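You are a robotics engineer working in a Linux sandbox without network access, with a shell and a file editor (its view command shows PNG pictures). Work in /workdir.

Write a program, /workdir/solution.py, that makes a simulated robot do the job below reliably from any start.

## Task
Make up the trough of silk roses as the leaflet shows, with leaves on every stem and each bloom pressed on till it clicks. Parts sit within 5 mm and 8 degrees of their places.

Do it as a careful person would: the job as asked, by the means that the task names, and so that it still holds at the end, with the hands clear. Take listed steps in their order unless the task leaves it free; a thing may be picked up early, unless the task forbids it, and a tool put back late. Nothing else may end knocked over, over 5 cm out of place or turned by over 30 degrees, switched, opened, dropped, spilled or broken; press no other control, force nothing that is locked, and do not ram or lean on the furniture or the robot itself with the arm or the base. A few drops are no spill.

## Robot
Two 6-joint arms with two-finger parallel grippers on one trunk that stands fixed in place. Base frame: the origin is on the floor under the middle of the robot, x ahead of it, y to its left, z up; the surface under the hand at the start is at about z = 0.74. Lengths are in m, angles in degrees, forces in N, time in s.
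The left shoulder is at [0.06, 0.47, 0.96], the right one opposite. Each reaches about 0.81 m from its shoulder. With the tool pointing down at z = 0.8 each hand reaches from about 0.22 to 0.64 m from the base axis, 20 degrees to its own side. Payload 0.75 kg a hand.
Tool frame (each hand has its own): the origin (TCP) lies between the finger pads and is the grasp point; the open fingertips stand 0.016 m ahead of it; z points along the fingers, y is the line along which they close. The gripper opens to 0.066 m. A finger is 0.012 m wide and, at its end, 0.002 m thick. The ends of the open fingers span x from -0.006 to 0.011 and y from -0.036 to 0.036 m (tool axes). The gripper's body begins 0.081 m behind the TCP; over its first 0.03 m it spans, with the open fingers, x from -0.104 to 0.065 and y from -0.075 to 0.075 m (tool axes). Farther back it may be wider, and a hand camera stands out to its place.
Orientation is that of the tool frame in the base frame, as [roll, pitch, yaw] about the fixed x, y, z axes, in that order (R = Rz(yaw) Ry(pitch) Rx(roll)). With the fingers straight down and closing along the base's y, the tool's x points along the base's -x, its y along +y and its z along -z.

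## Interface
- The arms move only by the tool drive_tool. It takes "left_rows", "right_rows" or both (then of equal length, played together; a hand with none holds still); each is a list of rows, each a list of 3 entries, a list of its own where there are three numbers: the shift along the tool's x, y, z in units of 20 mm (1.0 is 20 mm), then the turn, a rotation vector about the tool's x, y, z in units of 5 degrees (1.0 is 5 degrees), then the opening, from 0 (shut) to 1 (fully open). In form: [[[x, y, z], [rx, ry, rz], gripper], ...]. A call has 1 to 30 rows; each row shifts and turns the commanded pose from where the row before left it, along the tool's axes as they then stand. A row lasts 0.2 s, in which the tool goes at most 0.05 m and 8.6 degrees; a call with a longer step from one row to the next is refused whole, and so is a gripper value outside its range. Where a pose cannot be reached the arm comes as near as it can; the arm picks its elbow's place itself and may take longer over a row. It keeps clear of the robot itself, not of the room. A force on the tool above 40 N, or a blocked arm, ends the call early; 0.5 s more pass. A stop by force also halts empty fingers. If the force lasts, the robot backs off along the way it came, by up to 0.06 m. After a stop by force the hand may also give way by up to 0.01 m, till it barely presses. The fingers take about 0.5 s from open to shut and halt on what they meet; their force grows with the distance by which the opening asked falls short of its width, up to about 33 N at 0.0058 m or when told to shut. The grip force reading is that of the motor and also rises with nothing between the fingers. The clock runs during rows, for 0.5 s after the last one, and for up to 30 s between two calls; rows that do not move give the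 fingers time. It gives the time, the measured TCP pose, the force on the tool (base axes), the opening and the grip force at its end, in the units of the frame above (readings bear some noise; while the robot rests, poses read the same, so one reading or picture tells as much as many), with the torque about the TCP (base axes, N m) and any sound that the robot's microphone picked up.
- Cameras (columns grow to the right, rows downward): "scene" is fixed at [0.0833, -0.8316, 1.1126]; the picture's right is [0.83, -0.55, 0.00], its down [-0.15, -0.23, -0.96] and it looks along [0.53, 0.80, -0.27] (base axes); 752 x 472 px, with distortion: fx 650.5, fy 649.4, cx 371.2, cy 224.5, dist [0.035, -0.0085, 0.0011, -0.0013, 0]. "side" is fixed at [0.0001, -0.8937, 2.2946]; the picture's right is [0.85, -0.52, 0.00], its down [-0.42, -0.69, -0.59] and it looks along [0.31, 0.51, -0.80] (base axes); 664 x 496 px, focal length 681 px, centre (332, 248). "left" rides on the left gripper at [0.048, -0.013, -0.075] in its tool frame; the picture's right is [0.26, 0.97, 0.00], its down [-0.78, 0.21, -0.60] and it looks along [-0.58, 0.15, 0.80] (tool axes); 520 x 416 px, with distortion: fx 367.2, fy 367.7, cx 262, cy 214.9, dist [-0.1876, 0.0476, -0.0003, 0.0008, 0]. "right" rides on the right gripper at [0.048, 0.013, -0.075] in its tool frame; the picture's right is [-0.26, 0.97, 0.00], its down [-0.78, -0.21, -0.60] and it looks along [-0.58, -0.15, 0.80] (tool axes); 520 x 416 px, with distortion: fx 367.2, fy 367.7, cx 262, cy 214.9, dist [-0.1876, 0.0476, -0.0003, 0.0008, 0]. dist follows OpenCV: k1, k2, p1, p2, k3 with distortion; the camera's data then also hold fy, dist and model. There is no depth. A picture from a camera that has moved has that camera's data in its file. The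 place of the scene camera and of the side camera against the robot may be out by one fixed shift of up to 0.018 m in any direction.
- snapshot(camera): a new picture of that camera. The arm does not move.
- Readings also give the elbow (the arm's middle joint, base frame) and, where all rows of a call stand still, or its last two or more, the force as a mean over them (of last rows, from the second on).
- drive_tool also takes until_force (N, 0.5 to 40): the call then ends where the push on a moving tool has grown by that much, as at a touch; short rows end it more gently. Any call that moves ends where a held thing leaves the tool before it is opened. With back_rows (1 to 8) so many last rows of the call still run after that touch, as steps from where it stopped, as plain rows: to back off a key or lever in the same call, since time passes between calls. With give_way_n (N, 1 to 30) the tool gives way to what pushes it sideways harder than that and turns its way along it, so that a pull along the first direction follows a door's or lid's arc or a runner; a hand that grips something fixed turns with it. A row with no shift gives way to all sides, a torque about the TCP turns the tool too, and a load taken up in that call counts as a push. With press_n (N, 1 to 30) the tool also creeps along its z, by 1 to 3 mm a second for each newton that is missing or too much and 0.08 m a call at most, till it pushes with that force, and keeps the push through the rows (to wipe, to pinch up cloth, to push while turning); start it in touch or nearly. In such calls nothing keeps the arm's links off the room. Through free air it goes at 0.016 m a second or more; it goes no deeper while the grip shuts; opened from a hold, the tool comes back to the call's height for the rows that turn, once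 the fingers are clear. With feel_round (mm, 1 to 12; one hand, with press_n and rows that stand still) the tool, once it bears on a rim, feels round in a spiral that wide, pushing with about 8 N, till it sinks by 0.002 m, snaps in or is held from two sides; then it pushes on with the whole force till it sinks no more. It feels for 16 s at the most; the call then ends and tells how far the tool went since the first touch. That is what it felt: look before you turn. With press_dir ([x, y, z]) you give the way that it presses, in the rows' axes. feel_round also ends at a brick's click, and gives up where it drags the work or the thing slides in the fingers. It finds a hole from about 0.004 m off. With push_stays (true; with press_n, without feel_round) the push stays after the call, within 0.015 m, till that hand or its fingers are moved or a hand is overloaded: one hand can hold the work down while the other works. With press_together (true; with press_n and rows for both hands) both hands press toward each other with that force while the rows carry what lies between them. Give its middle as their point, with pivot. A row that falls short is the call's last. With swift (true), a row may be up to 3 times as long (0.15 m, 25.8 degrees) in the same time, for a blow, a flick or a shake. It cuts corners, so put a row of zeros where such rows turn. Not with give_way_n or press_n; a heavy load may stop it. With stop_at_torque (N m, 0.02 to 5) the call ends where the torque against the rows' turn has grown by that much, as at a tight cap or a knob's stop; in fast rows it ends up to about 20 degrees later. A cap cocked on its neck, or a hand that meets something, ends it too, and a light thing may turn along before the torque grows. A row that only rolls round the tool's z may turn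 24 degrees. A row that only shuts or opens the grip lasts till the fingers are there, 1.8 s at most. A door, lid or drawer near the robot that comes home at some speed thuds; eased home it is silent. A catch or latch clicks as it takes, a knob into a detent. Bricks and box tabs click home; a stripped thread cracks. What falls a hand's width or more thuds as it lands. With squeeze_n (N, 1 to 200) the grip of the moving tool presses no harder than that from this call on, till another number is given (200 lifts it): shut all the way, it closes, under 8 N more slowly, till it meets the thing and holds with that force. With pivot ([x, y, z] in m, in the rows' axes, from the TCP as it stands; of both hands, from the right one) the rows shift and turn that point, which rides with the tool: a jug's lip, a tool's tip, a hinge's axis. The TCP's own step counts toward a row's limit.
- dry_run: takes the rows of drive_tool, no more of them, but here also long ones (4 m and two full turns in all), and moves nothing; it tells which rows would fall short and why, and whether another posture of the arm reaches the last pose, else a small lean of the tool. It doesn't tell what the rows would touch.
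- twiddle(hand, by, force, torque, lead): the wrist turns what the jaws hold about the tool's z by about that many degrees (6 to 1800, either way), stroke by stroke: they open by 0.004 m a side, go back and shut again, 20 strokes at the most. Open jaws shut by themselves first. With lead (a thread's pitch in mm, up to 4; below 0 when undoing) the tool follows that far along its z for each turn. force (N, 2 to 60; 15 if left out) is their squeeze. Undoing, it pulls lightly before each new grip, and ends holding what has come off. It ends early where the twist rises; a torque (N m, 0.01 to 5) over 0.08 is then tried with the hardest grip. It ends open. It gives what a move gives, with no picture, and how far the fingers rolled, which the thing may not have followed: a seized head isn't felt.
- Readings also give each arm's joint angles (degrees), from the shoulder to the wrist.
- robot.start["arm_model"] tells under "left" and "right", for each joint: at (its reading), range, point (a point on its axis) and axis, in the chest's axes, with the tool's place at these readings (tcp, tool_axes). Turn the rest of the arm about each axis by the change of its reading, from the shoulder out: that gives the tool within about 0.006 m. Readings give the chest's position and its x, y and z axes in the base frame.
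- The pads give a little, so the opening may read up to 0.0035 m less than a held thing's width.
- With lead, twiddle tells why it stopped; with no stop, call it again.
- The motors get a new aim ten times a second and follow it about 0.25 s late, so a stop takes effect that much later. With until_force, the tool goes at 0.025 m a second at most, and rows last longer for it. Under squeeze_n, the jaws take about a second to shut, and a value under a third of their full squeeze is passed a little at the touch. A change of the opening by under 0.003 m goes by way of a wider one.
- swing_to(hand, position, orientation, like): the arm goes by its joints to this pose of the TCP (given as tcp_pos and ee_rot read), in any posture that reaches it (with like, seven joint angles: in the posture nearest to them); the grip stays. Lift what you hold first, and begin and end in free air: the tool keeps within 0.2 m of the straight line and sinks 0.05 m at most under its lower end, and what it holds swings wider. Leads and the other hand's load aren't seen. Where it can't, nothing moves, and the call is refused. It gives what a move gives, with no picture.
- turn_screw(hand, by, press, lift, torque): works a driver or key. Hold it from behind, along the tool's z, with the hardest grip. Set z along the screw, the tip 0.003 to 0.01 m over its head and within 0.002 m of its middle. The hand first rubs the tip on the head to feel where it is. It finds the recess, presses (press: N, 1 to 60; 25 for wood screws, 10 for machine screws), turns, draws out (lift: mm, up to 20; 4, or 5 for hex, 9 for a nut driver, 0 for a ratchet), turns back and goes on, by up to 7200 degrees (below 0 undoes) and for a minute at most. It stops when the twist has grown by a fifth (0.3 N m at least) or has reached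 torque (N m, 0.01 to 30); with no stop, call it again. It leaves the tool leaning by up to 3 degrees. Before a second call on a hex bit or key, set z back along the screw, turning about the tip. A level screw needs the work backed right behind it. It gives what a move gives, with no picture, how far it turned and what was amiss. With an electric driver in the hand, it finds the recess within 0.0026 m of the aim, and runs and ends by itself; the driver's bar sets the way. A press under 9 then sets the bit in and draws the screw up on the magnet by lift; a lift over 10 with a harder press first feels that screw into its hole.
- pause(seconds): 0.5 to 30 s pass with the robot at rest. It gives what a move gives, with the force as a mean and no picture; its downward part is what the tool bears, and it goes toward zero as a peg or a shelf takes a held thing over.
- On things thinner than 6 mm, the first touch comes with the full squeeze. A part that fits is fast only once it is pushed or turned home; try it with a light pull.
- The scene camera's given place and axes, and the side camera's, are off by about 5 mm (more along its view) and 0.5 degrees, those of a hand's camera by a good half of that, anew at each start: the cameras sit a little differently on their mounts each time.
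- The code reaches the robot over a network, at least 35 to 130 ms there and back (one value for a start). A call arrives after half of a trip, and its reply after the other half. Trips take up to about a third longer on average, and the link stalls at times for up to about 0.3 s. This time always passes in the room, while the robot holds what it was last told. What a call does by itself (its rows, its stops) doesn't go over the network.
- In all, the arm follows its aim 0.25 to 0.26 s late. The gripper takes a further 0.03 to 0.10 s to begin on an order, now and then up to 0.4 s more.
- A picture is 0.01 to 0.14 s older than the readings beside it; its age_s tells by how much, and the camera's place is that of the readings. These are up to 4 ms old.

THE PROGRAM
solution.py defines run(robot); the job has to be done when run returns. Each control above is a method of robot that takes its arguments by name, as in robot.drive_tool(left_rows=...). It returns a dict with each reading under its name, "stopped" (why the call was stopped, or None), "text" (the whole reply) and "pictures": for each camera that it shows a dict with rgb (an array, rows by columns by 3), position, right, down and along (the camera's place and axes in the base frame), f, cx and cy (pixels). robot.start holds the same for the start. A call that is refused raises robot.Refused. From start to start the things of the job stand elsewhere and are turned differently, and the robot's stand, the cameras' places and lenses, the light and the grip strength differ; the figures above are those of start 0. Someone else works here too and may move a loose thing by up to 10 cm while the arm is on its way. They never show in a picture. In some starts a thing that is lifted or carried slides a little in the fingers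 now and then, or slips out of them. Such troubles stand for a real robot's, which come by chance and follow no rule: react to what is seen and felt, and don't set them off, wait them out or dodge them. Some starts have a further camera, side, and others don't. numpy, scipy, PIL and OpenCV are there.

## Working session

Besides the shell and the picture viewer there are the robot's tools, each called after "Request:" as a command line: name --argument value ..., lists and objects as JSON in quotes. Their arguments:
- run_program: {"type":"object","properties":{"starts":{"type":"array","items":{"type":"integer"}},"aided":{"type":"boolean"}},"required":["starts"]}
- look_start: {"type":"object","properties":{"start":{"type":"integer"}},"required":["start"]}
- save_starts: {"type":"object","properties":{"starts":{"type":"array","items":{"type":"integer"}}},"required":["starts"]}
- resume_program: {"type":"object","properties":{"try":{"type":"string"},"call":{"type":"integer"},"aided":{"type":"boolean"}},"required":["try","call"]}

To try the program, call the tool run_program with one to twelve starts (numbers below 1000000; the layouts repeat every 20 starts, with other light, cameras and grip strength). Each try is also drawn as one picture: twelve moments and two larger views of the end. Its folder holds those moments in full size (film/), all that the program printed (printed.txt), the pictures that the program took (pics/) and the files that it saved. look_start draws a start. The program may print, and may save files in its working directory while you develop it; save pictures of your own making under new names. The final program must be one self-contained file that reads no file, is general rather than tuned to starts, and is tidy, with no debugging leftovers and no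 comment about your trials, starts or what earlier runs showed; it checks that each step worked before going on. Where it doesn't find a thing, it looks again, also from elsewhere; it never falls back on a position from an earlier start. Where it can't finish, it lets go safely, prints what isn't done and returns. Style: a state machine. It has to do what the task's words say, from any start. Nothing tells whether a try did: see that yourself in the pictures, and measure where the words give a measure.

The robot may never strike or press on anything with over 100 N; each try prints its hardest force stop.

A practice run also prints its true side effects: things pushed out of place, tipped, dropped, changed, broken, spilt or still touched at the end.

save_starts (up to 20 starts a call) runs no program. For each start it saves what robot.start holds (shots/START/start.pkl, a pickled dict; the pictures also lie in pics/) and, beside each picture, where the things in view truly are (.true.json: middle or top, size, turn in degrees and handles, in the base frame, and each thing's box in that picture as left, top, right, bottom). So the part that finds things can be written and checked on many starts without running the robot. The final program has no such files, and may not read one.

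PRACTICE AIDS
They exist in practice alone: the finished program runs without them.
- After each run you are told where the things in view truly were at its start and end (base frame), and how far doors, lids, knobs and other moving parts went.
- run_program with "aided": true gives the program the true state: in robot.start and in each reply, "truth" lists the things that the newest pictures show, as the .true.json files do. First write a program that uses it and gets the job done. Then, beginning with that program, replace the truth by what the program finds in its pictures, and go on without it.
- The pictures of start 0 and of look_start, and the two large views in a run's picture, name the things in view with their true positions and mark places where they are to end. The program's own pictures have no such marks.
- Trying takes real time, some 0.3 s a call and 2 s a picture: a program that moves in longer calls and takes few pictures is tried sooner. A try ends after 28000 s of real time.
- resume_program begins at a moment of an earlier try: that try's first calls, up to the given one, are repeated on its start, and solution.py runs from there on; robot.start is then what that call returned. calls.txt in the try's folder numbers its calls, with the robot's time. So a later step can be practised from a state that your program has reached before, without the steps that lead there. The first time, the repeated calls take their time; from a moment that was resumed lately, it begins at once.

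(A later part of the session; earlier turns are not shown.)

```bash
cd /workdir; cat src/c_view.py src/d_cal.py
```

```text
# ---------------------------------------------------------------- pictures

class View:
    """A picture of a hand's camera, placed in the room by its arm's calibration."""

    def __init__(self, arm, picture):
        self.arm, self.width = arm, arm.width
        self.rgb = picture["rgb"].astype(np.float32)
        self.K = np.array([[picture["f"], 0, picture["cx"]],
                           [0, picture.get("fy", picture["f"]), picture["cy"]], [0, 0, 1.0]])
        self.dist = np.array(picture.get("dist", np.zeros(5)), float)
        R = orthonormal(np.column_stack([picture[k] for k in ("right", "down", "along")])) @ arm.mount[1].T
        self.q = arm.solve(picture["position"] - R @ arm.mount[0], R, true=False)[0]
        self.place()

    @cached_property
    def clear(self):
        """1 where the picture shows anything but the black hands."""
        high = self.rgb.max(2)
        black = np.float32((high < 95) & (high - self.rgb.min(2) < 0.3 * high + 4))
        return 1 - cv2.dilate(cv2.morphologyEx(black, cv2.MORPH_OPEN, np.ones((5, 5))), np.ones((7, 7)))

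    @cached_property
    def green(self):
        return greenness(cv2.GaussianBlur(self.rgb, (0, 0), 0.7))

    @cached_property
    def petal(self):
        """1 where anything but green stands out from what is around it, as petals do."""
        around = cv2.medianBlur(self.rgb.astype(np.uint8), 101).astype(np.float32)
        contrast = np.abs(np.log((cv2.GaussianBlur(self.rgb, (0, 0), 1) + 10) / (around + 10))).max(2)
        return np.minimum(contrast / 0.2, 1) * (1 - self.green)

    def place(self):
        self.p, self.R = self.arm.camera(self.q)

    def pixels(self, x):
        """Pixels of points given in the camera's axes."""
        z = np.maximum(x[..., 2], 1e-4)
        a, b = x[..., 0] / z, x[..., 1] / z
        r2 = a * a + b * b
        k1, k2, p1, p2, _ = self.dist
        gain = 1 + k1 * r2 + k2 * r2 * r2
        u = np.stack([a * gain + 2 * p1 * a * b + p2 * (r2 + 2 * a * a),
                      b * gain + p1 * (r2 + 2 * b * b) + 2 * p2 * a * b], -1)
        return np.where((r2 < 2)[..., None], u * self.K[[0, 1], [0, 1]] + self.K[:2, 2], -99)

    def project(self, points):
        return self.pixels((points - self.p) @ self.R)

    def sample(self, points, image=None):
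        """What the picture shows at a 2-D array of points; 0 outside the picture."""
        u = self.project(points).astype(np.float32)
        return cv2.remap(self.rgb if image is None else image, u[..., 0], u[..., 1], cv2.INTER_LINEAR)


def greenness(rgb):
    """0 for grey, wood, petals and the black hands; 1 for stems and leaves."""
    r, g, b = np.moveaxis(rgb, -1, 0)
    return np.clip(((2 * g - r - b) / (r + g + b + 25) - 0.085) / 0.09, 0, 1)


def at_pixels(image, u):
    return map_coordinates(image, [u[..., 1], u[..., 0]], order=1, mode="nearest")


def peak(score):
    """The highest place of a 2-D score, between its cells; None at the border."""
    i, j = np.unravel_index(score.argmax(), score.shape)
    if not (0 < i < score.shape[0] - 1 and 0 < j < score.shape[1] - 1):
        return None
    lines = score[i - 1:i + 2, j], score[i, j - 1:j + 2]
    return np.array([i, j]) + [0.5 * (a - c) / min(a - 2 * b + c, -1e-9) for a, b, c in lines]


# Outer radius, brightness around it, the mix of colours in which a ring shows best, and how far out it is looked at.
RING_LOOK = {"eyelet": (0.0066, 0.3, [0, 0, 1], 0.0095), "hub": (0.0062, 0.45, [0, 0.4, 0.6], 0.0095),
             "bore": (0.0062, 0.6, [0, 0.4, 0.6], 0.0045)}


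def ring_template(kind, step):
    outer, around, _, reach = RING_LOOK[kind]
    k = np.arange(-int(reach / step), int(reach / step) + 1) * step
    r = np.hypot(k[:, None], k)
    beyond = lambda radius: np.clip((r - radius) / 0.0014 + 0.5, 0, 1)
    return (beyond(0.0034) + beyond(outer) * (around - 1)).astype(np.float32)


def find_rings(view, kind, z, near=None, radius=0.03):
    """Middles of the holder's eyelets or of the whorls' hubs, taken to lie level at height z."""
    height = view.p[2] - z
    reach = min(height / np.tan(22 * DEG), np.sqrt(max(0.55 ** 2 - height ** 2, 0)))
    middle, half = (view.p, reach) if near is None else (near, radius + 0.01)
    if half < 0.015 or height < 0.02:
        return []
    x, y = (np.arange(c - half, c + half, 0.001) for c in middle[:2])
    grey = view.rgb @ np.float32(RING_LOOK[kind][2])
    template = ring_template(kind, 0.001)
    score = cv2.matchTemplate(view.sample(grid(x, y, z), grey), template, cv2.TM_CCOEFF_NORMED)
    circles = np.array([heading(a) for a in range(0, 360, 15)]) * np.c_[[0.0012, 0.005, RING_LOOK[kind][3]]][..., None]
    fine, found = np.arange(-28, 29) * 0.0004, []
    for i, j in np.argwhere((score > 0.5) & (score == maximum_filter(score, 9))) + len(template) // 2:
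        c = np.array([x[i], y[j], z])
        hole, ring, around = view.sample(c + circles) + 6
        white = np.median(ring[:, 0]) > 1.75 * np.median(around[:, 0])
        if (np.hypot(*(c - view.p)[:2]) > reach or greenness(around - 6).mean() < 0.8 or white != (kind == "eyelet")
                or np.percentile(ring[:, 1], 10) < 1.15 * hole[:, 1].mean()):
            continue
        close = cv2.matchTemplate(view.sample(c + grid(fine, fine, 0), grey), ring_template(kind, 0.0004),
                                  cv2.TM_CCOEFF_NORMED)
        best = peak(close)
        if best is not None and close.max() > 0.7:
            found.append(c + np.r_[(best - (len(close) - 1) / 2) * 0.0004, 0])
    return found


# ---------------------------------------------------------------- calibration

# Three straight outline edges of a finger, as (tool x, outward from the pad, tool z) at both ends.
FINGER_EDGES = 0.001 * np.array([[[8.5, 3.63, 12.76], [15.52, 17.86, -21.03]],
                                 [[7.4, 0.13, 15.48], [-0.04, -0.02, 15.18]],
                                 [[-3.0, 0.38, 11.58], [-21.16, 5.43, -39.47]]])
RING_HEIGHT = {"eyelet": HOLDER_HEIGHT, "hub": WHORL_HEIGHT}


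def finger_points(width):
    along = np.linspace(0, 1, 14)[:, None]
    edge = FINGER_EDGES[:, :1] + along * (FINGER_EDGES[:, 1:] - FINGER_EDGES[:, :1]) + [0, width / 2, 0]
    return np.stack([edge, edge * [1, -1, 1]])


def fit_mount(arm, views):
    """Find the camera's seat on the hand from the open fingers' outline; gives its information matrix."""
    view = views[0]
    image = cv2.GaussianBlur(np.max([v.rgb.mean(2) for v in views], 0), (0, 0), 0.7)
    points, free = finger_points(view.width), np.r_[CAM_SHIFT, CAM_TURN]

    def project(x, e):
        return view.pixels((x - arm.mount[0] - e[:3]) @ rot(e[3:]) @ arm.mount[1])

    e = np.zeros(6)
    for span in (30, 15, 8, 4, 3):
        u = project(points, e)
        normal = unit(np.gradient(u, axis=2))[..., ::-1] * [1, -1]
        inside = project(points.mean((1, 2), keepdims=True) * [1, 1, 0], e)
        normal *= np.sign(((u - inside) * normal).sum(-1))[:, :, :1, None]
        steps = np.arange(-span, span + 0.01, 0.25)
        line = u[..., None, :] + normal[..., None, :] * steps[:, None]
        dark, light = (at_pixels(image, line + s * normal[..., None, :]) for s in (-1, 1))
        rise = (light - dark) * (dark < 130)
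        share = np.maximum(rise - 0.6 * rise.max(-1, keepdims=True), 0) + 1e-9
        offset = (share * steps).sum(-1) / share.sum(-1)
        seen = (rise.max(-1) > 25) & (u > 4).all(-1) & (u < np.array(image.shape[::-1]) - 5).all(-1)
        J = np.stack([((project(points, e + 1e-6 * d) - u) * normal).sum(-1)[seen] for d in np.eye(6)], -1) / 1e-6
        step = np.zeros(6)
        for _ in range(8):
            trust = 1 / (1 + ((offset[seen] - J @ step) / (span / 5)) ** 2)
            information = (J.T * trust) @ J
            prior = np.diag(ERROR_SPREAD[free] ** -2)
            step = np.linalg.solve(information + prior, (J.T * trust) @ offset[seen] - prior @ e)
        e += step
    arm.error[free] = e
    return e, information + prior


class Landmarks:
    """Rings seen from many postures; adjusts their places and the arms' errors together."""

    def __init__(self, arms, board):
        self.arms, self.board = arms, board
        self.kinds, self.places, self.sightings, self.mounts = [], [], [], {}

    def note(self, view, index, point):
        self.sightings.append((view, index, unit((point - view.p) @ view.R)))

    def match(self, view, gate):
        """Tie a view's rings to known landmarks by their common shift; the others become new ones."""
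        found, known = self.rings_in(view), range(len(self.places))

        def pairs(shift):
            return [(i, k) for i, (kind, point) in enumerate(found) for k in known
                    if self.kinds[k] == kind and np.hypot(*(self.places[k] - point - shift)[:2]) < min(gate, 0.012)]

        shifts = [self.places[k] - point for _, point in found for k in known]
        shifts = [s for s in shifts if np.hypot(*s[:2]) < gate] + [np.zeros(3)]
        shift = max(shifts, key=lambda s: len(pairs(s)) - np.hypot(*s[:2]) / 0.03)
        tied = dict(pairs(shift))
        for i, (kind, point) in enumerate(found):
            if i not in tied and all(np.hypot(*(self.places[k] - point - shift)[:2]) > 0.025 for k in known):
                tied[i] = len(self.places)
                self.kinds.append(kind)
                self.places.append(point + shift)
            if i in tied:
                self.note(view, tied[i], point)

    def equations(self):
        """Misses in pixels of all sightings, and their slopes by each unknown."""
        n = len(ERROR_SPREAD)
        J = np.zeros((len(self.sightings), 3, 2 * n + 1 + 3 * len(self.places)))
        miss, slopes = np.zeros((len(self.sightings), 3)), {}
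        for row, (view, k, ray) in enumerate(self.sightings):
            arm = view.arm
            if view not in slopes:
                view.place()
                _, R, points, axes = arm.true_chain(view.q)
                turn = np.vstack([axes, np.zeros((3, 3)), R.T, np.zeros((3, 3)), np.eye(3)[:2]])
                about = np.vstack([points, [view.p] * 9, points[[1, 1]]])
                shift = cross(turn, view.p - about)
                shift[CAM_SHIFT], shift[FOOT_SHIFT] = R.T, np.eye(3)
                slopes[view] = shift, turn
            shift, turn = slopes[view]
            sight = self.places[k] - view.p
            across = (np.eye(3) - np.outer(ray, ray)) @ view.R.T * view.K[0, 0] / np.linalg.norm(sight)
            miss[row] = across @ sight
            first = n * HANDS.index(arm.hand)
            J[row, :, first:first + n] = -across @ (shift + cross(turn, sight)).T
            J[row, :, 2 * n + 1 + 3 * k:2 * n + 4 + 3 * k] = across
        return miss, J

    def adjust(self, rounds, scale):
        """Gauss-Newton steps; gives the misses before the last one."""
        n = len(ERROR_SPREAD)
        for _ in range(rounds):
            miss, J = self.equations()
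            size = np.linalg.norm(miss, axis=1)
            trust = 1 / np.sqrt(1 + (size / scale) ** 2) / 0.3
            A, b = (J * trust[:, None, None]).reshape(-1, J.shape[2]), (miss * trust[:, None]).ravel()
            H, g = A.T @ A, A.T @ b
            for i, hand in enumerate(HANDS):
                prior, mean, own = np.diag(ERROR_SPREAD ** -2), np.zeros(n), slice(i * n, i * n + n)
                mean[6:12], prior[6:12, 6:12] = self.mounts[hand]
                H[own, own] += prior
                g[own] += prior @ (self.arms[hand].error - mean)
            H[2 * n:, 2 * n:] += np.eye(len(H) - 2 * n) / 0.1 ** 2
            for k, (kind, place) in enumerate(zip(self.kinds, self.places)):
                level = np.zeros(len(H))
                level[[2 * n, 2 * n + 3 + 3 * k]] = np.array([-1, 1]) / 0.0003
                H += np.outer(level, level)
                g += level * (place[2] - self.board - RING_HEIGHT[kind]) / 0.0003
            step = -np.linalg.solve(H, g)
            for i, hand in enumerate(HANDS):
                self.arms[hand].error += step[i * n:i * n + n]
            self.board += step[2 * n]
            self.places = list(np.reshape(self.places, (-1, 3)) + step[2 * n + 1:].reshape(-1, 3))
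        return size

    def rings_in(self, view):
        view.place()
        return [(kind, c) for kind, height in RING_HEIGHT.items()
                for c in find_rings(view, kind, self.board + height)]

    def calibrate(self, views):
        """Begin with the views that show all six eyelets, which can't be mistaken. True if all sightings then agree."""
        for arm in self.arms.values():
            arm.error[:] = 0
            self.mounts[arm.hand] = fit_mount(arm, [v for v in views if v.arm is arm])
        rows = {view: sorted((c for kind, c in self.rings_in(view) if kind == "eyelet"), key=lambda c: c[1]) for view in views}
        whole = [view for view, row in rows.items()
                 if len(row) == 6 and np.abs(np.linalg.norm(np.diff(row, axis=0), axis=1) - HOLE_PITCH).max() < 0.015]
        if not whole:
            return False
        self.kinds, self.places = ["eyelet"] * 6, list(np.mean([rows[view] for view in whole], 0))
        for view in whole:
            for k, point in enumerate(rows[view]):
                self.note(view, k, point)
        self.adjust(5, 100)
        for view in sorted((view for view in views if view not in whole), key=lambda view: -len(rows[view])):
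            self.match(view, 0.028)
            self.adjust(2, 5)
        self.adjust(3, 2)
        self.kinds, self.places, self.sightings = [], [], []
        for view in views:
            self.match(view, 0.005)
        misses = self.adjust(5, 0.7) if self.sightings else []
        good = [view.arm.hand for (view, _, _), miss in zip(self.sightings, misses) if miss < 0.7]
        return len(good) > 0.75 * len(misses) and min(map(good.count, HANDS)) >= 30
```

```bash
cd /workdir; cat src/e_find.py
```

```text
# ---------------------------------------------------------------- parts

def ring_of_balls(radius, z, size):
    return np.array([[*(radius * heading(a) + z * UP), size] for a in range(0, 360, 40)])


def upright_frame(axis):
    """A part's own axes; for a lying part, x points down."""
    return frame(axis, heading(0) if abs(axis[2]) > 0.95 else -UP)


class Part:
    """A stem, whorl or bloom, by the middle of its lower end and its axis; in the tool's frame while held."""

    def __init__(self, kind, sort, base, axis=UP):
        self.kind, self.sort, self.base, self.axis = kind, sort, base, axis
        self.arm = self.grip = self.slot = None
        if kind == "stem":
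            self.length = STEM_LENGTH[sort]
            self.shape = chain_of_balls(0.003 * UP, (self.length - 0.003) * UP, 0.004, 0.006)
            self.rod = (STEM_RADIUS, 0.004, self.length - PIN_LENGTH)
        elif kind == "whorl":
            self.length = WHORL_HEIGHT
            self.shape = np.vstack([ring_of_balls(0.02, 0.003, 0.006), [0, 0, 0.01, 0.008]])
            self.rod = (HUB_RADIUS, 0.009, 0.0175)
        else:
            self.length = BLOOM_HEIGHT
            self.shape = np.vstack([ring_of_balls(0.016, 0.029, 0.01), [0, 0, 0.029, 0.012], [0, 0, 0.008, 0.008]])
            self.rod = (CALYX_RADIUS, 0.001, 0.011)

    def __str__(self):
        return f"{self.sort} {self.kind}"

    @property
    def fallen(self):
        return self.line()[1][2] < 0.95

    def line(self):
        if self.arm is None:
            return self.base, self.axis
        p, R = self.arm.pose()
        return p + R @ self.base, R @ self.axis

    def put(self, base, axis):
        p, R = (np.zeros(3), np.eye(3)) if self.arm is None else self.arm.pose()
        self.base, self.axis = R.T @ (base - p), R.T @ unit(axis)

    def change_hands(self, arm, grip=None):
        line = self.line()
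        self.arm, self.grip = arm, grip
        self.put(*line)

    def balls(self):
        return placed(self.shape, self.base, upright_frame(self.axis))


# ---------------------------------------------------------------- measuring a part that is about where expected

STEP = 0.0004    # m a cell, across a rod


def rod_evidence(patch, radius):
    """How much each cell looks like the middle of a green rod: an edge on both sides, green between."""
    patch = cv2.GaussianBlur(patch, (0, 0), 0.8)
    edge = np.abs(np.gradient(np.sqrt(patch + 4), axis=1)).max(-1)
    edge = edge / (edge + 0.25)
    cells, rows = np.arange(patch.shape[1], dtype=np.float32), np.arange(len(patch), dtype=np.float32)
    left, right = (cv2.remap(edge, *np.meshgrid(cells + np.float32(s * radius / STEP), rows), cv2.INTER_LINEAR)
                   for s in (-1, 1))
    return np.sqrt(left * right) * cv2.blur(greenness(patch), (int(1.4 * radius / STEP) | 1, 1))


def find_rod(view, low, high, radius, reach, lean):
    """The line of a rod near a guess as a view sees it: its ends, the way across, the score, and the stretch in sight."""
    length = np.linalg.norm(high - low)
    slants = int(lean * length / 2 / STEP) + 1
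    margin = int(radius / STEP) + slants + 3
    side, n = unit(cross(high - low, view.p - low)), int(reach / STEP) + margin
    line = np.linspace(low, high, int(length / 0.001) + 2)
    evidence = rod_evidence(view.sample(line[:, None] + np.outer(np.arange(-n, n + 1) * STEP, side)), radius)
    rows, cells = evidence.shape
    score = np.array([cv2.warpAffine(evidence, np.float32([[1, 2 * k / (rows - 1), -k], [0, 1, 0]]), (cells, rows),
                                     flags=cv2.INTER_LINEAR | cv2.WARP_INVERSE_MAP).mean(0)
                      for k in range(-slants, slants + 1)])[:, margin:-margin]
    best = peak(np.pad(score, ((1, 1), (0, 0)), constant_values=0))
    if best is None:
        return low, high, side, 0.0, None
    slant, offset = best - [slants + 1, n - margin]
    shares = np.linspace(0, 1, rows)
    weight = at_pixels(evidence, np.c_[n + offset + slant * (2 * shares - 1), np.arange(rows)]) ** 2 + 1e-6
    middle = np.average(shares, weights=weight)
    half = np.sqrt(3 * np.average((shares - middle) ** 2, weights=weight))
    return (low + (offset - slant) * STEP * side, high + (offset + slant) * STEP * side, side, score.max(),
            np.clip([middle - half, middle + half], 0, 1))


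def find_end(view, end, outward, radius, reach):
    """Where a green rod ends, near a guess on its line; None where that can't be seen."""
    sight = unit(end - view.p)
    side = unit(cross(outward, sight))
    along = np.arange(-reach - 0.004, reach + 0.004, STEP)
    flanks = np.array([-1, 1]) * max(radius - 0.0017, 0.0003)
    points = end + along[:, None, None] * outward + np.outer(flanks, side)
    green, clear = view.sample(points, view.green).min(1), view.sample(points, view.clear).mean(1)
    step = np.convolve(green, np.repeat([-0.1, 0.1], 10), "valid")
    k = step.argmax() + 10
    if step.max() < 0.6 or clear[k + 6:k + 12].sum() < 3:
        return None
    face = np.sqrt(radius ** 2 - flanks[0] ** 2) / np.tan(np.arccos(abs(sight @ outward)))
    return end + (along[k] - STEP / 2 - face) * outward


def sight_part(view, part, rod, reach, lean, end=None):
    """What a view of one rod of a part tells of its line: (height on it, point seen, direction measured, its error)."""
    base, axis = part.line()
    radius, first, last = rod
    low, high, side, score, stretch = find_rod(view, base + first * axis, base + last * axis, radius, reach, lean)
    if score < (0.2 if last - first > 0.03 else 0.3):
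        return []
    error = 0.0002 + 0.001 * np.linalg.norm(view.p - base) * (1 if radius <= STEM_RADIUS else 2)
    found = [(first + share * (last - first), low + share * (high - low), side, error) for share in stretch]
    if end is not None:
        height, outward = (part.length, axis) if end == "top" else (0, -axis)
        guess = base + height * axis
        guess = guess + side * ((low + (high - low) * np.clip((height - first) / (last - first), *stretch) - guess) @ side)
        point = find_end(view, guess, outward, 0.0016 if part.kind == "stem" else radius, 0.008)
        if point is not None:
            point += outward * (0.0015 if (part.kind, end) == ("stem", "base") else 0)    # the foot's point is too thin to show
            found.append((height, point, unit(cross(side, point - view.p)), 2 * error))
    return found


def adjust_part(part, sightings, pivot, shift, tilt):
    """Move a part's line to agree with sightings; it may shift (at a height) and tilt by about the given amounts."""
    if not sightings:
        return
    base, axis = part.line()
    R = np.eye(3) if part.arm is None else part.arm.pose()[1]
    A = np.array([np.r_[way @ R, (height - pivot) * way @ R] / error for height, _, way, error in sightings])
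    b = np.array([(point - base - height * axis) @ way / error for height, point, way, error in sightings])
    prior = np.diag(np.r_[shift, tilt] ** -2.0)
    prior[3:, 3:] += 1e8 * np.outer(axis @ R, axis @ R)
    change = np.zeros(6)
    for scale in (100, 6, 3, 3):
        trust = 1 / (1 + ((b - A @ change) / scale) ** 2)
        change = np.linalg.solve((A.T * trust) @ A + prior, (A.T * trust) @ b)
    turned = unit(axis + R @ change[3:])
    part.put(base + R @ change[:3] + pivot * (axis - turned), turned)


def calyx_outline(axis, sight):
    """Points on the outline of a bloom's green foot, from the middle of its base, and the outline's normals there."""
    side = unit(cross(axis, sight))
    ahead, slope = cross(side, axis), axis @ sight
    points, normals = [], []
    for across in np.linspace(-0.9, 0.9, 9):
        radial = across * side + np.copysign(np.sqrt(1 - across ** 2), slope) * ahead
        points.append(CALYX_RADIUS * radial)
        normals.append(radial * abs(slope) - axis * abs(radial @ sight))
    for height in np.r_[0.0015:0.01:0.0013, 0.0115:0.0155:0.0009]:
        flare = SEPAL_FLARE * (height > CALYX_HEIGHT)
        deep = flare * slope / (ahead @ sight)
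        for way in (-1, 1) if abs(deep) < 1 else ():
            radial = way * np.sqrt(1 - deep ** 2) * side + deep * ahead
            points.append(height * axis + (CALYX_RADIUS + flare * (height - CALYX_HEIGHT)) * radial)
            normals.append(radial - flare * axis)
    return np.array(points), unit(normals)


def sight_calyx(view, bloom, reach):
    """What the outline of a bloom's green foot, or any part of it, tells of its line; in the form of sight_part."""
    base, axis = bloom.line()
    sight = unit(base + 0.007 * axis - view.p)
    side = unit(cross(axis, sight))
    up = cross(sight, side)
    points, normals = calyx_outline(axis, sight)
    tone, green = np.sqrt(cv2.GaussianBlur(view.rgb, (0, 0), 0.6).max(2)), cv2.dilate(view.green, np.ones((5, 5)))

    def evidence(places):
        inner, outer, beyond = (view.sample(places + s * normals, tone) for s in (-0.0005, 0.0005, 0.001))
        edge = np.maximum(outer - inner, 0)
        return (edge / (edge + 1.5) * np.clip(beyond - 8, 0, 1) * view.sample(places - 0.001 * normals, green)
                * (1 - 0.7 * view.sample(places + 0.001 * normals, view.green)))

    steps, probes = np.arange(-reach, reach, STEP), np.linspace(-0.001, 0.001, 11)
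    shifts = (steps[:, None, None] * side + steps[:, None] * up).reshape(-1, 1, 3)
    score = evidence(base + shifts + points).sum(1) * np.exp(-(shifts[:, 0] ** 2).sum(1) / 0.016 ** 2)
    base = base + shifts[score.argmax(), 0]
    profile = evidence(base + points + probes[:, None, None] * normals)
    weight = np.where(profile.max(0) > 0.3, profile.max(0), 0)
    if weight.sum() < 2.5:
        return []
    offsets, heights = probes @ profile ** 6 / ((profile ** 6).sum(0) + 1e-12), points @ axis
    middle = np.average(heights, weights=weight * (normals @ side) ** 2 + 1e-9)
    A = np.c_[normals @ side, normals @ side * (heights - middle), normals @ up] / 0.0005
    cov = np.linalg.inv((A.T * weight) @ A + np.diag(np.array([0.01, 0.3, 0.01]) ** -2))
    (aside, slant, rise), errors = cov @ (A.T * weight) @ offsets / 0.0005, np.sqrt(np.diag(cov))
    centre, half = base + middle * axis + aside * side + rise * up, min(errors[0] / errors[1], 0.008)
    return [(middle, centre, up, errors[2] + 0.001),
            *((middle + s, centre + s * (axis + slant * side), side, 1.4 * errors[0]) for s in (-half, half))]


def adjust_row(views, holes, spread):
    """The holder's six holes, from the eyelets seen near a guess that is good to about `spread`."""
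    A, b = [], []
    for view in views:
        for ring in find_rings(view, "eyelet", holes[:, 2].mean(), holes.mean(0), 0.175):
            k = np.linalg.norm(holes - ring, axis=1).argmin()
            if np.linalg.norm(holes[k] - ring) < 0.022:
                error = 0.0002 + 0.0015 * np.linalg.norm(ring - view.p)
                for way in frame(unit(ring - view.p), UP).T[:2]:
                    A.append(np.r_[(1 - k / 5) * way, k / 5 * way] / error)
                    b.append((ring - holes[k]) @ way / error)
    if not A:
        return holes, 0
    A, b, along = np.array(A), np.array(b), unit(holes[5] - holes[0])
    prior = np.diag(np.tile(spread, 2) ** -2.0) + 1e8 * np.outer(np.r_[along, -along], np.r_[along, -along])
    change = np.zeros(6)
    for scale in (100, 5, 2, 2):
        trust = 1 / (1 + ((b - A @ change) / scale) ** 2)
        change = np.linalg.solve((A.T * trust) @ A + prior, (A.T * trust) @ b)
    holes = holes + np.linspace(change[:3], change[3:], 6)
    return row_of_holes(holes.mean(0), holes[0] - holes[5]), len(b) // 2


def sight_rose(stem, hole, views, crowned):
    """Measure how a stem stands near a hole; gives the views that showed its upper end, or the bloom's calyx there."""
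    top = stem.length
    head = (CALYX_RADIUS, top - PIN_LENGTH, top) if crowned else (PIN_RADIUS, top - 0.009, top - 0.002)
    rods = [(STEM_RADIUS, HOLE_DEPTH + 0.003, top - 0.05), (STEM_RADIUS, top - 0.024, top - 0.011), head]
    stem.put(hole - HOLE_DEPTH * UP, UP)
    for reach, lean in ((0.011, 0.045), (0.0025, 0.015)):
        seen = [[sight_part(view, stem, rod, reach, lean, "top" if rod is head and not crowned else None) for rod in rods]
                for view in views]
        stem.put(hole - HOLE_DEPTH * UP, UP)
        if not any(map(any, seen)):
            return []
        adjust_part(stem, [sight for some in seen for rod in some for sight in rod], HOLE_DEPTH / 2, [0.0015, 0.0015, 0.001], [0.025] * 3)
    return [view for view, (_, neck, head) in zip(views, seen) if neck or head]


def row_of_holes(middle, along):
    """Six holes, the leftmost first."""
    return middle + np.outer(np.arange(2.5, -3, -1) * HOLE_PITCH, unit(along) * np.sign(along[1]))


# ---------------------------------------------------------------- finding things anywhere on the table

def blend(views, points, image="rgb", elevations=(-90, 90)):
    """The mean of what the views show at some points, and how many of them see each point."""
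    total, count = 0, 0
    low, high = np.sin(np.array(elevations) * DEG)
    for view in views:
        distance = np.linalg.norm(points - view.p, axis=-1)
        steep = (view.p[2] - points[..., 2]) / distance
        u = view.project(points).astype(np.float32)
        shown, clear = (cv2.remap(getattr(view, name), u[..., 0], u[..., 1], cv2.INTER_LINEAR)
                        for name in (image, "clear"))
        seen = np.float32((clear > 0.99) & (steep >= low) & (steep <= high) & (distance < 0.6))
        total, count = total + (shown.T * seen.T).T, count + seen
    return (total.T / np.maximum(count, 1).T).T, count


def summits(score, floor, apart):
    cells = np.argwhere((score > floor) & (score == maximum_filter(score, apart)))
    found = []
    for cell in sorted(cells, key=lambda c: -score[tuple(c)]):
        if all(np.abs(cell - other).max() > apart / 2 for other in found):
            found.append(cell)
    return [tuple(cell) for cell in found]


def table_grid(z, step):
    return grid(np.arange(0.28, 0.8, step), np.arange(-0.6, 0.6, step), z)


def clusters(points, radius):
    groups = []
    for point in points:
        near = [g for g in groups if np.linalg.norm(np.mean(g, 0) - point) < radius]
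        near[0].append(point) if near else groups.append([point])
    return [(np.median(g, 0), len(g)) for g in sorted(groups, key=len, reverse=True)]


def find_trough(views, board):
    """The holes as they will lie once the holder is in the trough: a light rim around a dark hollow."""
    def template(angle, step, size):
        cells = grid(*(np.arange(-n, n + 1) * step for n in size), 0) @ rot(UP * angle * DEG)
        beyond = np.abs(cells[..., :2]) - np.array(TROUGH_MOUTH) / 2
        weight = np.where(beyond.argmax(-1) == 0, 4, 1)
        rim, hollow = (weight * np.clip((0.004 - np.abs(beyond.max(-1) - at)) / step + 0.5, 0, 1) for at in (0.004, -0.004))
        return np.float32(rim / rim.sum() - hollow / hollow.sum())

    def brightness(points):
        image, count = blend(views, points, elevations=(33, 90))
        return np.float32(np.log(np.where(count > 1, image[..., 0], 130) + 20)), greenness(image)

    points = table_grid(board + TROUGH_HEIGHT, 0.003)
    grey, green = brightness(points)
    plain = 1 - cv2.dilate(np.float32(cv2.blur(green, (7, 7)) > 0.8), np.ones((5, 5)))
    scores = {a: cv2.filter2D(grey, -1, template(a, 0.003, (63, 63))) * plain for a in np.arange(0, 180, 1.5)}
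    angle = max(scores, key=lambda a: scores[a].max())
    middle = points[np.unravel_index(scores[angle].argmax(), grey.shape)]
    for _ in range(2):
        R = rot(UP * angle * DEG)
        grey = brightness(middle + grid(np.arange(-200, 201) * 0.001, np.arange(-40, 41) * 0.001, 0) @ R.T)[0]
        turns = np.arange(-1.5, 1.6, 0.25)
        score = np.array([cv2.matchTemplate(grey, template(a, 0.001, (192, 34)), cv2.TM_CCORR) for a in turns])
        k, i, _ = np.unravel_index(score.argmax(), score.shape)
        shift, turn = peak(score[k]), peak(score[:, i])
        if shift is None or turn is None or score.max() < 0.15:
            return None
        middle = middle + R @ np.r_[(shift - [8, 6]) * 0.001, 0]
        angle += turns[0] + 0.25 * turn[0]
    return row_of_holes(middle + (TROUGH_FLOOR + HOLDER_HEIGHT - TROUGH_HEIGHT) * UP, heading(angle))


def find_holder(views, z):
    """The holder's holes, taken to lie at height z."""
    rings = [c for c, _ in clusters([c for view in views for c in find_rings(view, "eyelet", z)], 0.008)]
    rows = [row_of_holes((a + b) / 2, a - b) for a in rings for b in rings
            if abs(np.linalg.norm(a - b) - 5 * HOLE_PITCH) < 0.01]
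    rows = [row for row in rows if (cdist(row, rings).min(1) < 0.006).sum() >= 4]
    return adjust_row(views, rows[0], [0.005, 0.005, 0.001])[0] if rows else None


def find_whorls(views, board):
    """Whorls that lie right side up."""
    hubs = clusters([c for view in views for c in find_rings(view, "hub", board + WHORL_HEIGHT)], 0.008)
    return [Part("whorl", "leaf", hub - WHORL_HEIGHT * UP) for hub, count in hubs if count > 1]


def stand_up(part, views):
    """Refine where a stem stands in its rack or a bloom on its peg; gives how many views saw it."""
    rod = (STEM_RADIUS, 0.05, part.rod[2]) if part.kind == "stem" else (CALYX_RADIUS, 0.001, 0.005)
    seen = [sight_part(view, part, rod, 0.005, 0.03) for view in views if np.linalg.norm(view.p - part.base) < 0.45]
    adjust_part(part, sum(seen, []), part.rod[2], [0.004, 0.004, 1e-5], [1e-4] * 3)
    return sum(map(bool, seen))


def find_stems(views, board):
    """Stems that stand in their racks: columns that are green from every side."""
    points = table_grid(board + RACK_FLOOR, 0.002)
    layers = [blend(views, points + height * UP, "green") for height in (0.085, 0.105, 0.125)]
    found = []
    for cell in summits(cv2.blur(np.mean([green * (count > 2) for green, count in layers], 0), (2, 2)), 0.45, 9):
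        stem = Part("stem", "short", points[cell])
        if stand_up(stem, views) > 1:
            heights = np.arange(0.05, 0.23, 0.001)
            green, count = blend(views, stem.base + heights[None, :, None] * UP, "green")
            length = heights[np.cumsum((green[0] - 0.6) * count[0]).argmax()]
            found += [Part("stem", sort, stem.base) for sort, full in STEM_LENGTH.items()
                      if abs(full - 0.003 - length) < 0.013 and green[0, heights < length].mean() > 0.8]
    return found


def petal_colour(rgb):
    ratio = (rgb[1] + 5) / (rgb[0] + 5)
    return "red" if ratio < 0.33 else "pink" if ratio < 0.74 else "cream"


def find_blooms(views, board):
    """Blooms that stand on their pegs: a small green calyx, and over it a disc of a hue of its own."""
    points = table_grid(board + PEG_HEIGHT + 0.005, 0.002)
    green, count = blend(views, points, "green", (8, 42))
    green *= count > 2
    around = np.array([heading(a) for a in range(0, 360, 15)]) * np.array([0.006, 0.012, 0.019, 0.03])[:, None, None]
    found = []
    for cell in summits(cv2.blur(green, (3, 3)) - 2 * cv2.blur(green, (21, 21)), 0.33, 15):
        bloom = Part("bloom", None, points[cell] - 0.005 * UP)
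        rgb = blend(views, bloom.base + 0.029 * UP + around, elevations=(15, 90))[0]
        hue = np.diff(np.log(rgb + 10))
        contrast = np.linalg.norm(hue[:3].mean(0) - hue[3], axis=-1)
        if np.percentile(contrast, 25) > 0.037 and greenness(rgb[:3]).mean() < 0.15:
            stand_up(bloom, views)
            bloom.sort = petal_colour(rgb[:2].mean((0, 1)))
            found.append(bloom)
    return found


def find_parts(views, board):
    """Stems, whorls and blooms; where two finds share a place, the plainer kind counts."""
    found = []
    for find in (find_stems, find_whorls, find_blooms):
        found += [part for part in find(views, board)
                  if part.kind != "bloom" or all(np.linalg.norm(part.base - other.base) > 0.045 for other in found)]
    return found




# ---------------------------------------------------------------- finding a part that has been dropped

# How a part can come to rest: its tilt, and the height of its base over the board (the table is lower).
RESTS = {"stem": ((90, 0.004), (90, -0.005), (90, 0.039)),
         "whorl": ((0, 0), (0, -0.009), (140, 0.017)),
         "bloom": ((0, 0), (0, PEG_HEIGHT), (58, 0.005), (58, -0.004), (154, 0.038))}


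def marks(part):
    """For each look, points (x, y, z, weight) of a part that have it, and points beside it that haven't."""
    def rings(*specs):
        return np.vstack([ring_of_balls(radius, z, weight / 9) for radius, z, weight in specs])

    if part.kind == "whorl":
        return {"green": rings((0.019, 0.004, 0.8), (0.003, 0.016, 0.2), (0.031, 0.004, -0.8))}
    if part.kind == "bloom":
        return {"green": rings((0.002, 0.002, 0.3), (0.002, 0.008, 0.3), (0.006, 0.014, 0.3), (0.011, 0.003, -1), (0, -0.006, -0.2)),
                "petal": rings((0.017, 0.029, 0.8), (0.033, 0.029, -0.5))}
    top, collar = part.length, COLLAR_BELOW_TOP + 0.002
    shaft = [[0, y, z, weight / 24] for z in np.linspace(0.003, top - 0.005, 24) for y, weight in ((0, 1), (-0.008, -0.5), (0.008, -0.5))]
    collars = [[0, y, z, weight] for y in (-0.0045, 0.0045) for z, weight in ((top - collar, 0.1), (collar, -0.1))]
    return {"green": np.array(shaft + collars + [[0, 0, -0.006, -0.1], [0, 0, top + 0.006, -0.1]])}


def trace_fallen(part, views):
    """Refine where a fallen part lies; gives how many views saw it."""
    views = [view for view in views if np.linalg.norm(view.p - part.base) < 0.5]
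    if part.kind == "whorl":
        return sum(view.sample(part.balls()[None, :, :3], view.green).mean() > 0.5 for view in views)
    for reach in (0.007, 0.003):
        if part.kind == "stem":
            seen = [sight_part(view, part, part.rod, reach, 12 * reach, "base") for view in views]
            adjust_part(part, sum(seen, []), part.length / 2, [0.004, 0.004, 0.001], [0.05] * 3)
        else:
            seen = [sight_calyx(view, part, reach) for view in views]
            adjust_part(part, sum(seen, []), 0.007, [0.003, 0.003, 0.001], [0.15, 0.15, 1e-4])
    return sum(map(bool, seen))


def find_dropped(views, kind, sort, board, known):
    """The resting place, among the known things or before them, in which a part best matches all views; or None."""
    step, rise, part = 0.0025, 0.004, Part(kind, sort, None)
    cells, looks, best = table_grid(board, step), marks(part), 0.055 if kind == "bloom" else 0.45
    free = np.array([(cdist(row[:, :2], known[:, :2]) - known[:, 3]).min(1) > 0.003 for row in cells])
    free &= cells[..., 0] < known[:, 0].max() + 0.04

    @cache
    def layer(look, level, steepest):
        mean, count = blend(views, cells + level * rise * UP, look, (15, steepest))
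        return mean * np.minimum(count / 5, 1)

    def match(look, points, shaded):
        """A calyx under its petals shows only in low views, and faintly."""
        total = sum(weight * np.roll(layer(look, round(z / rise), 42 if shaded else 90) * (free | (weight < 0)),
                                     (-round(x / step), -round(y / step)), (0, 1)) for x, y, z, weight in points)
        return np.maximum(total, 0) + 0.08 * shaded

    for tilt, height in RESTS[kind]:
        for azimuth in range(0, 360, 3 if kind == "stem" else 12) if tilt else [0]:
            R = upright_frame(tilted(tilt, azimuth))
            score = np.prod([match(look, placed(points, height * UP, R), (kind, tilt, look) == ("bloom", 0, "green"))
                             for look, points in looks.items()], 0)
            if score.max() > best:
                best = score.max()
                part.base, part.axis = cells[np.unravel_index(score.argmax(), score.shape)] + height * UP, R[:, 2]
    part.score = best
    if part.base is None:
        return None
    if part.fallen:
        trace_fallen(part, views)
    elif kind == "bloom":
        stand_up(part, views)
    if kind == "bloom":
        part.sort = petal_colour(np.median(blend(views, part.balls()[None, :10, :3], elevations=(15, 90))[0][0], 0))
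    return part
```

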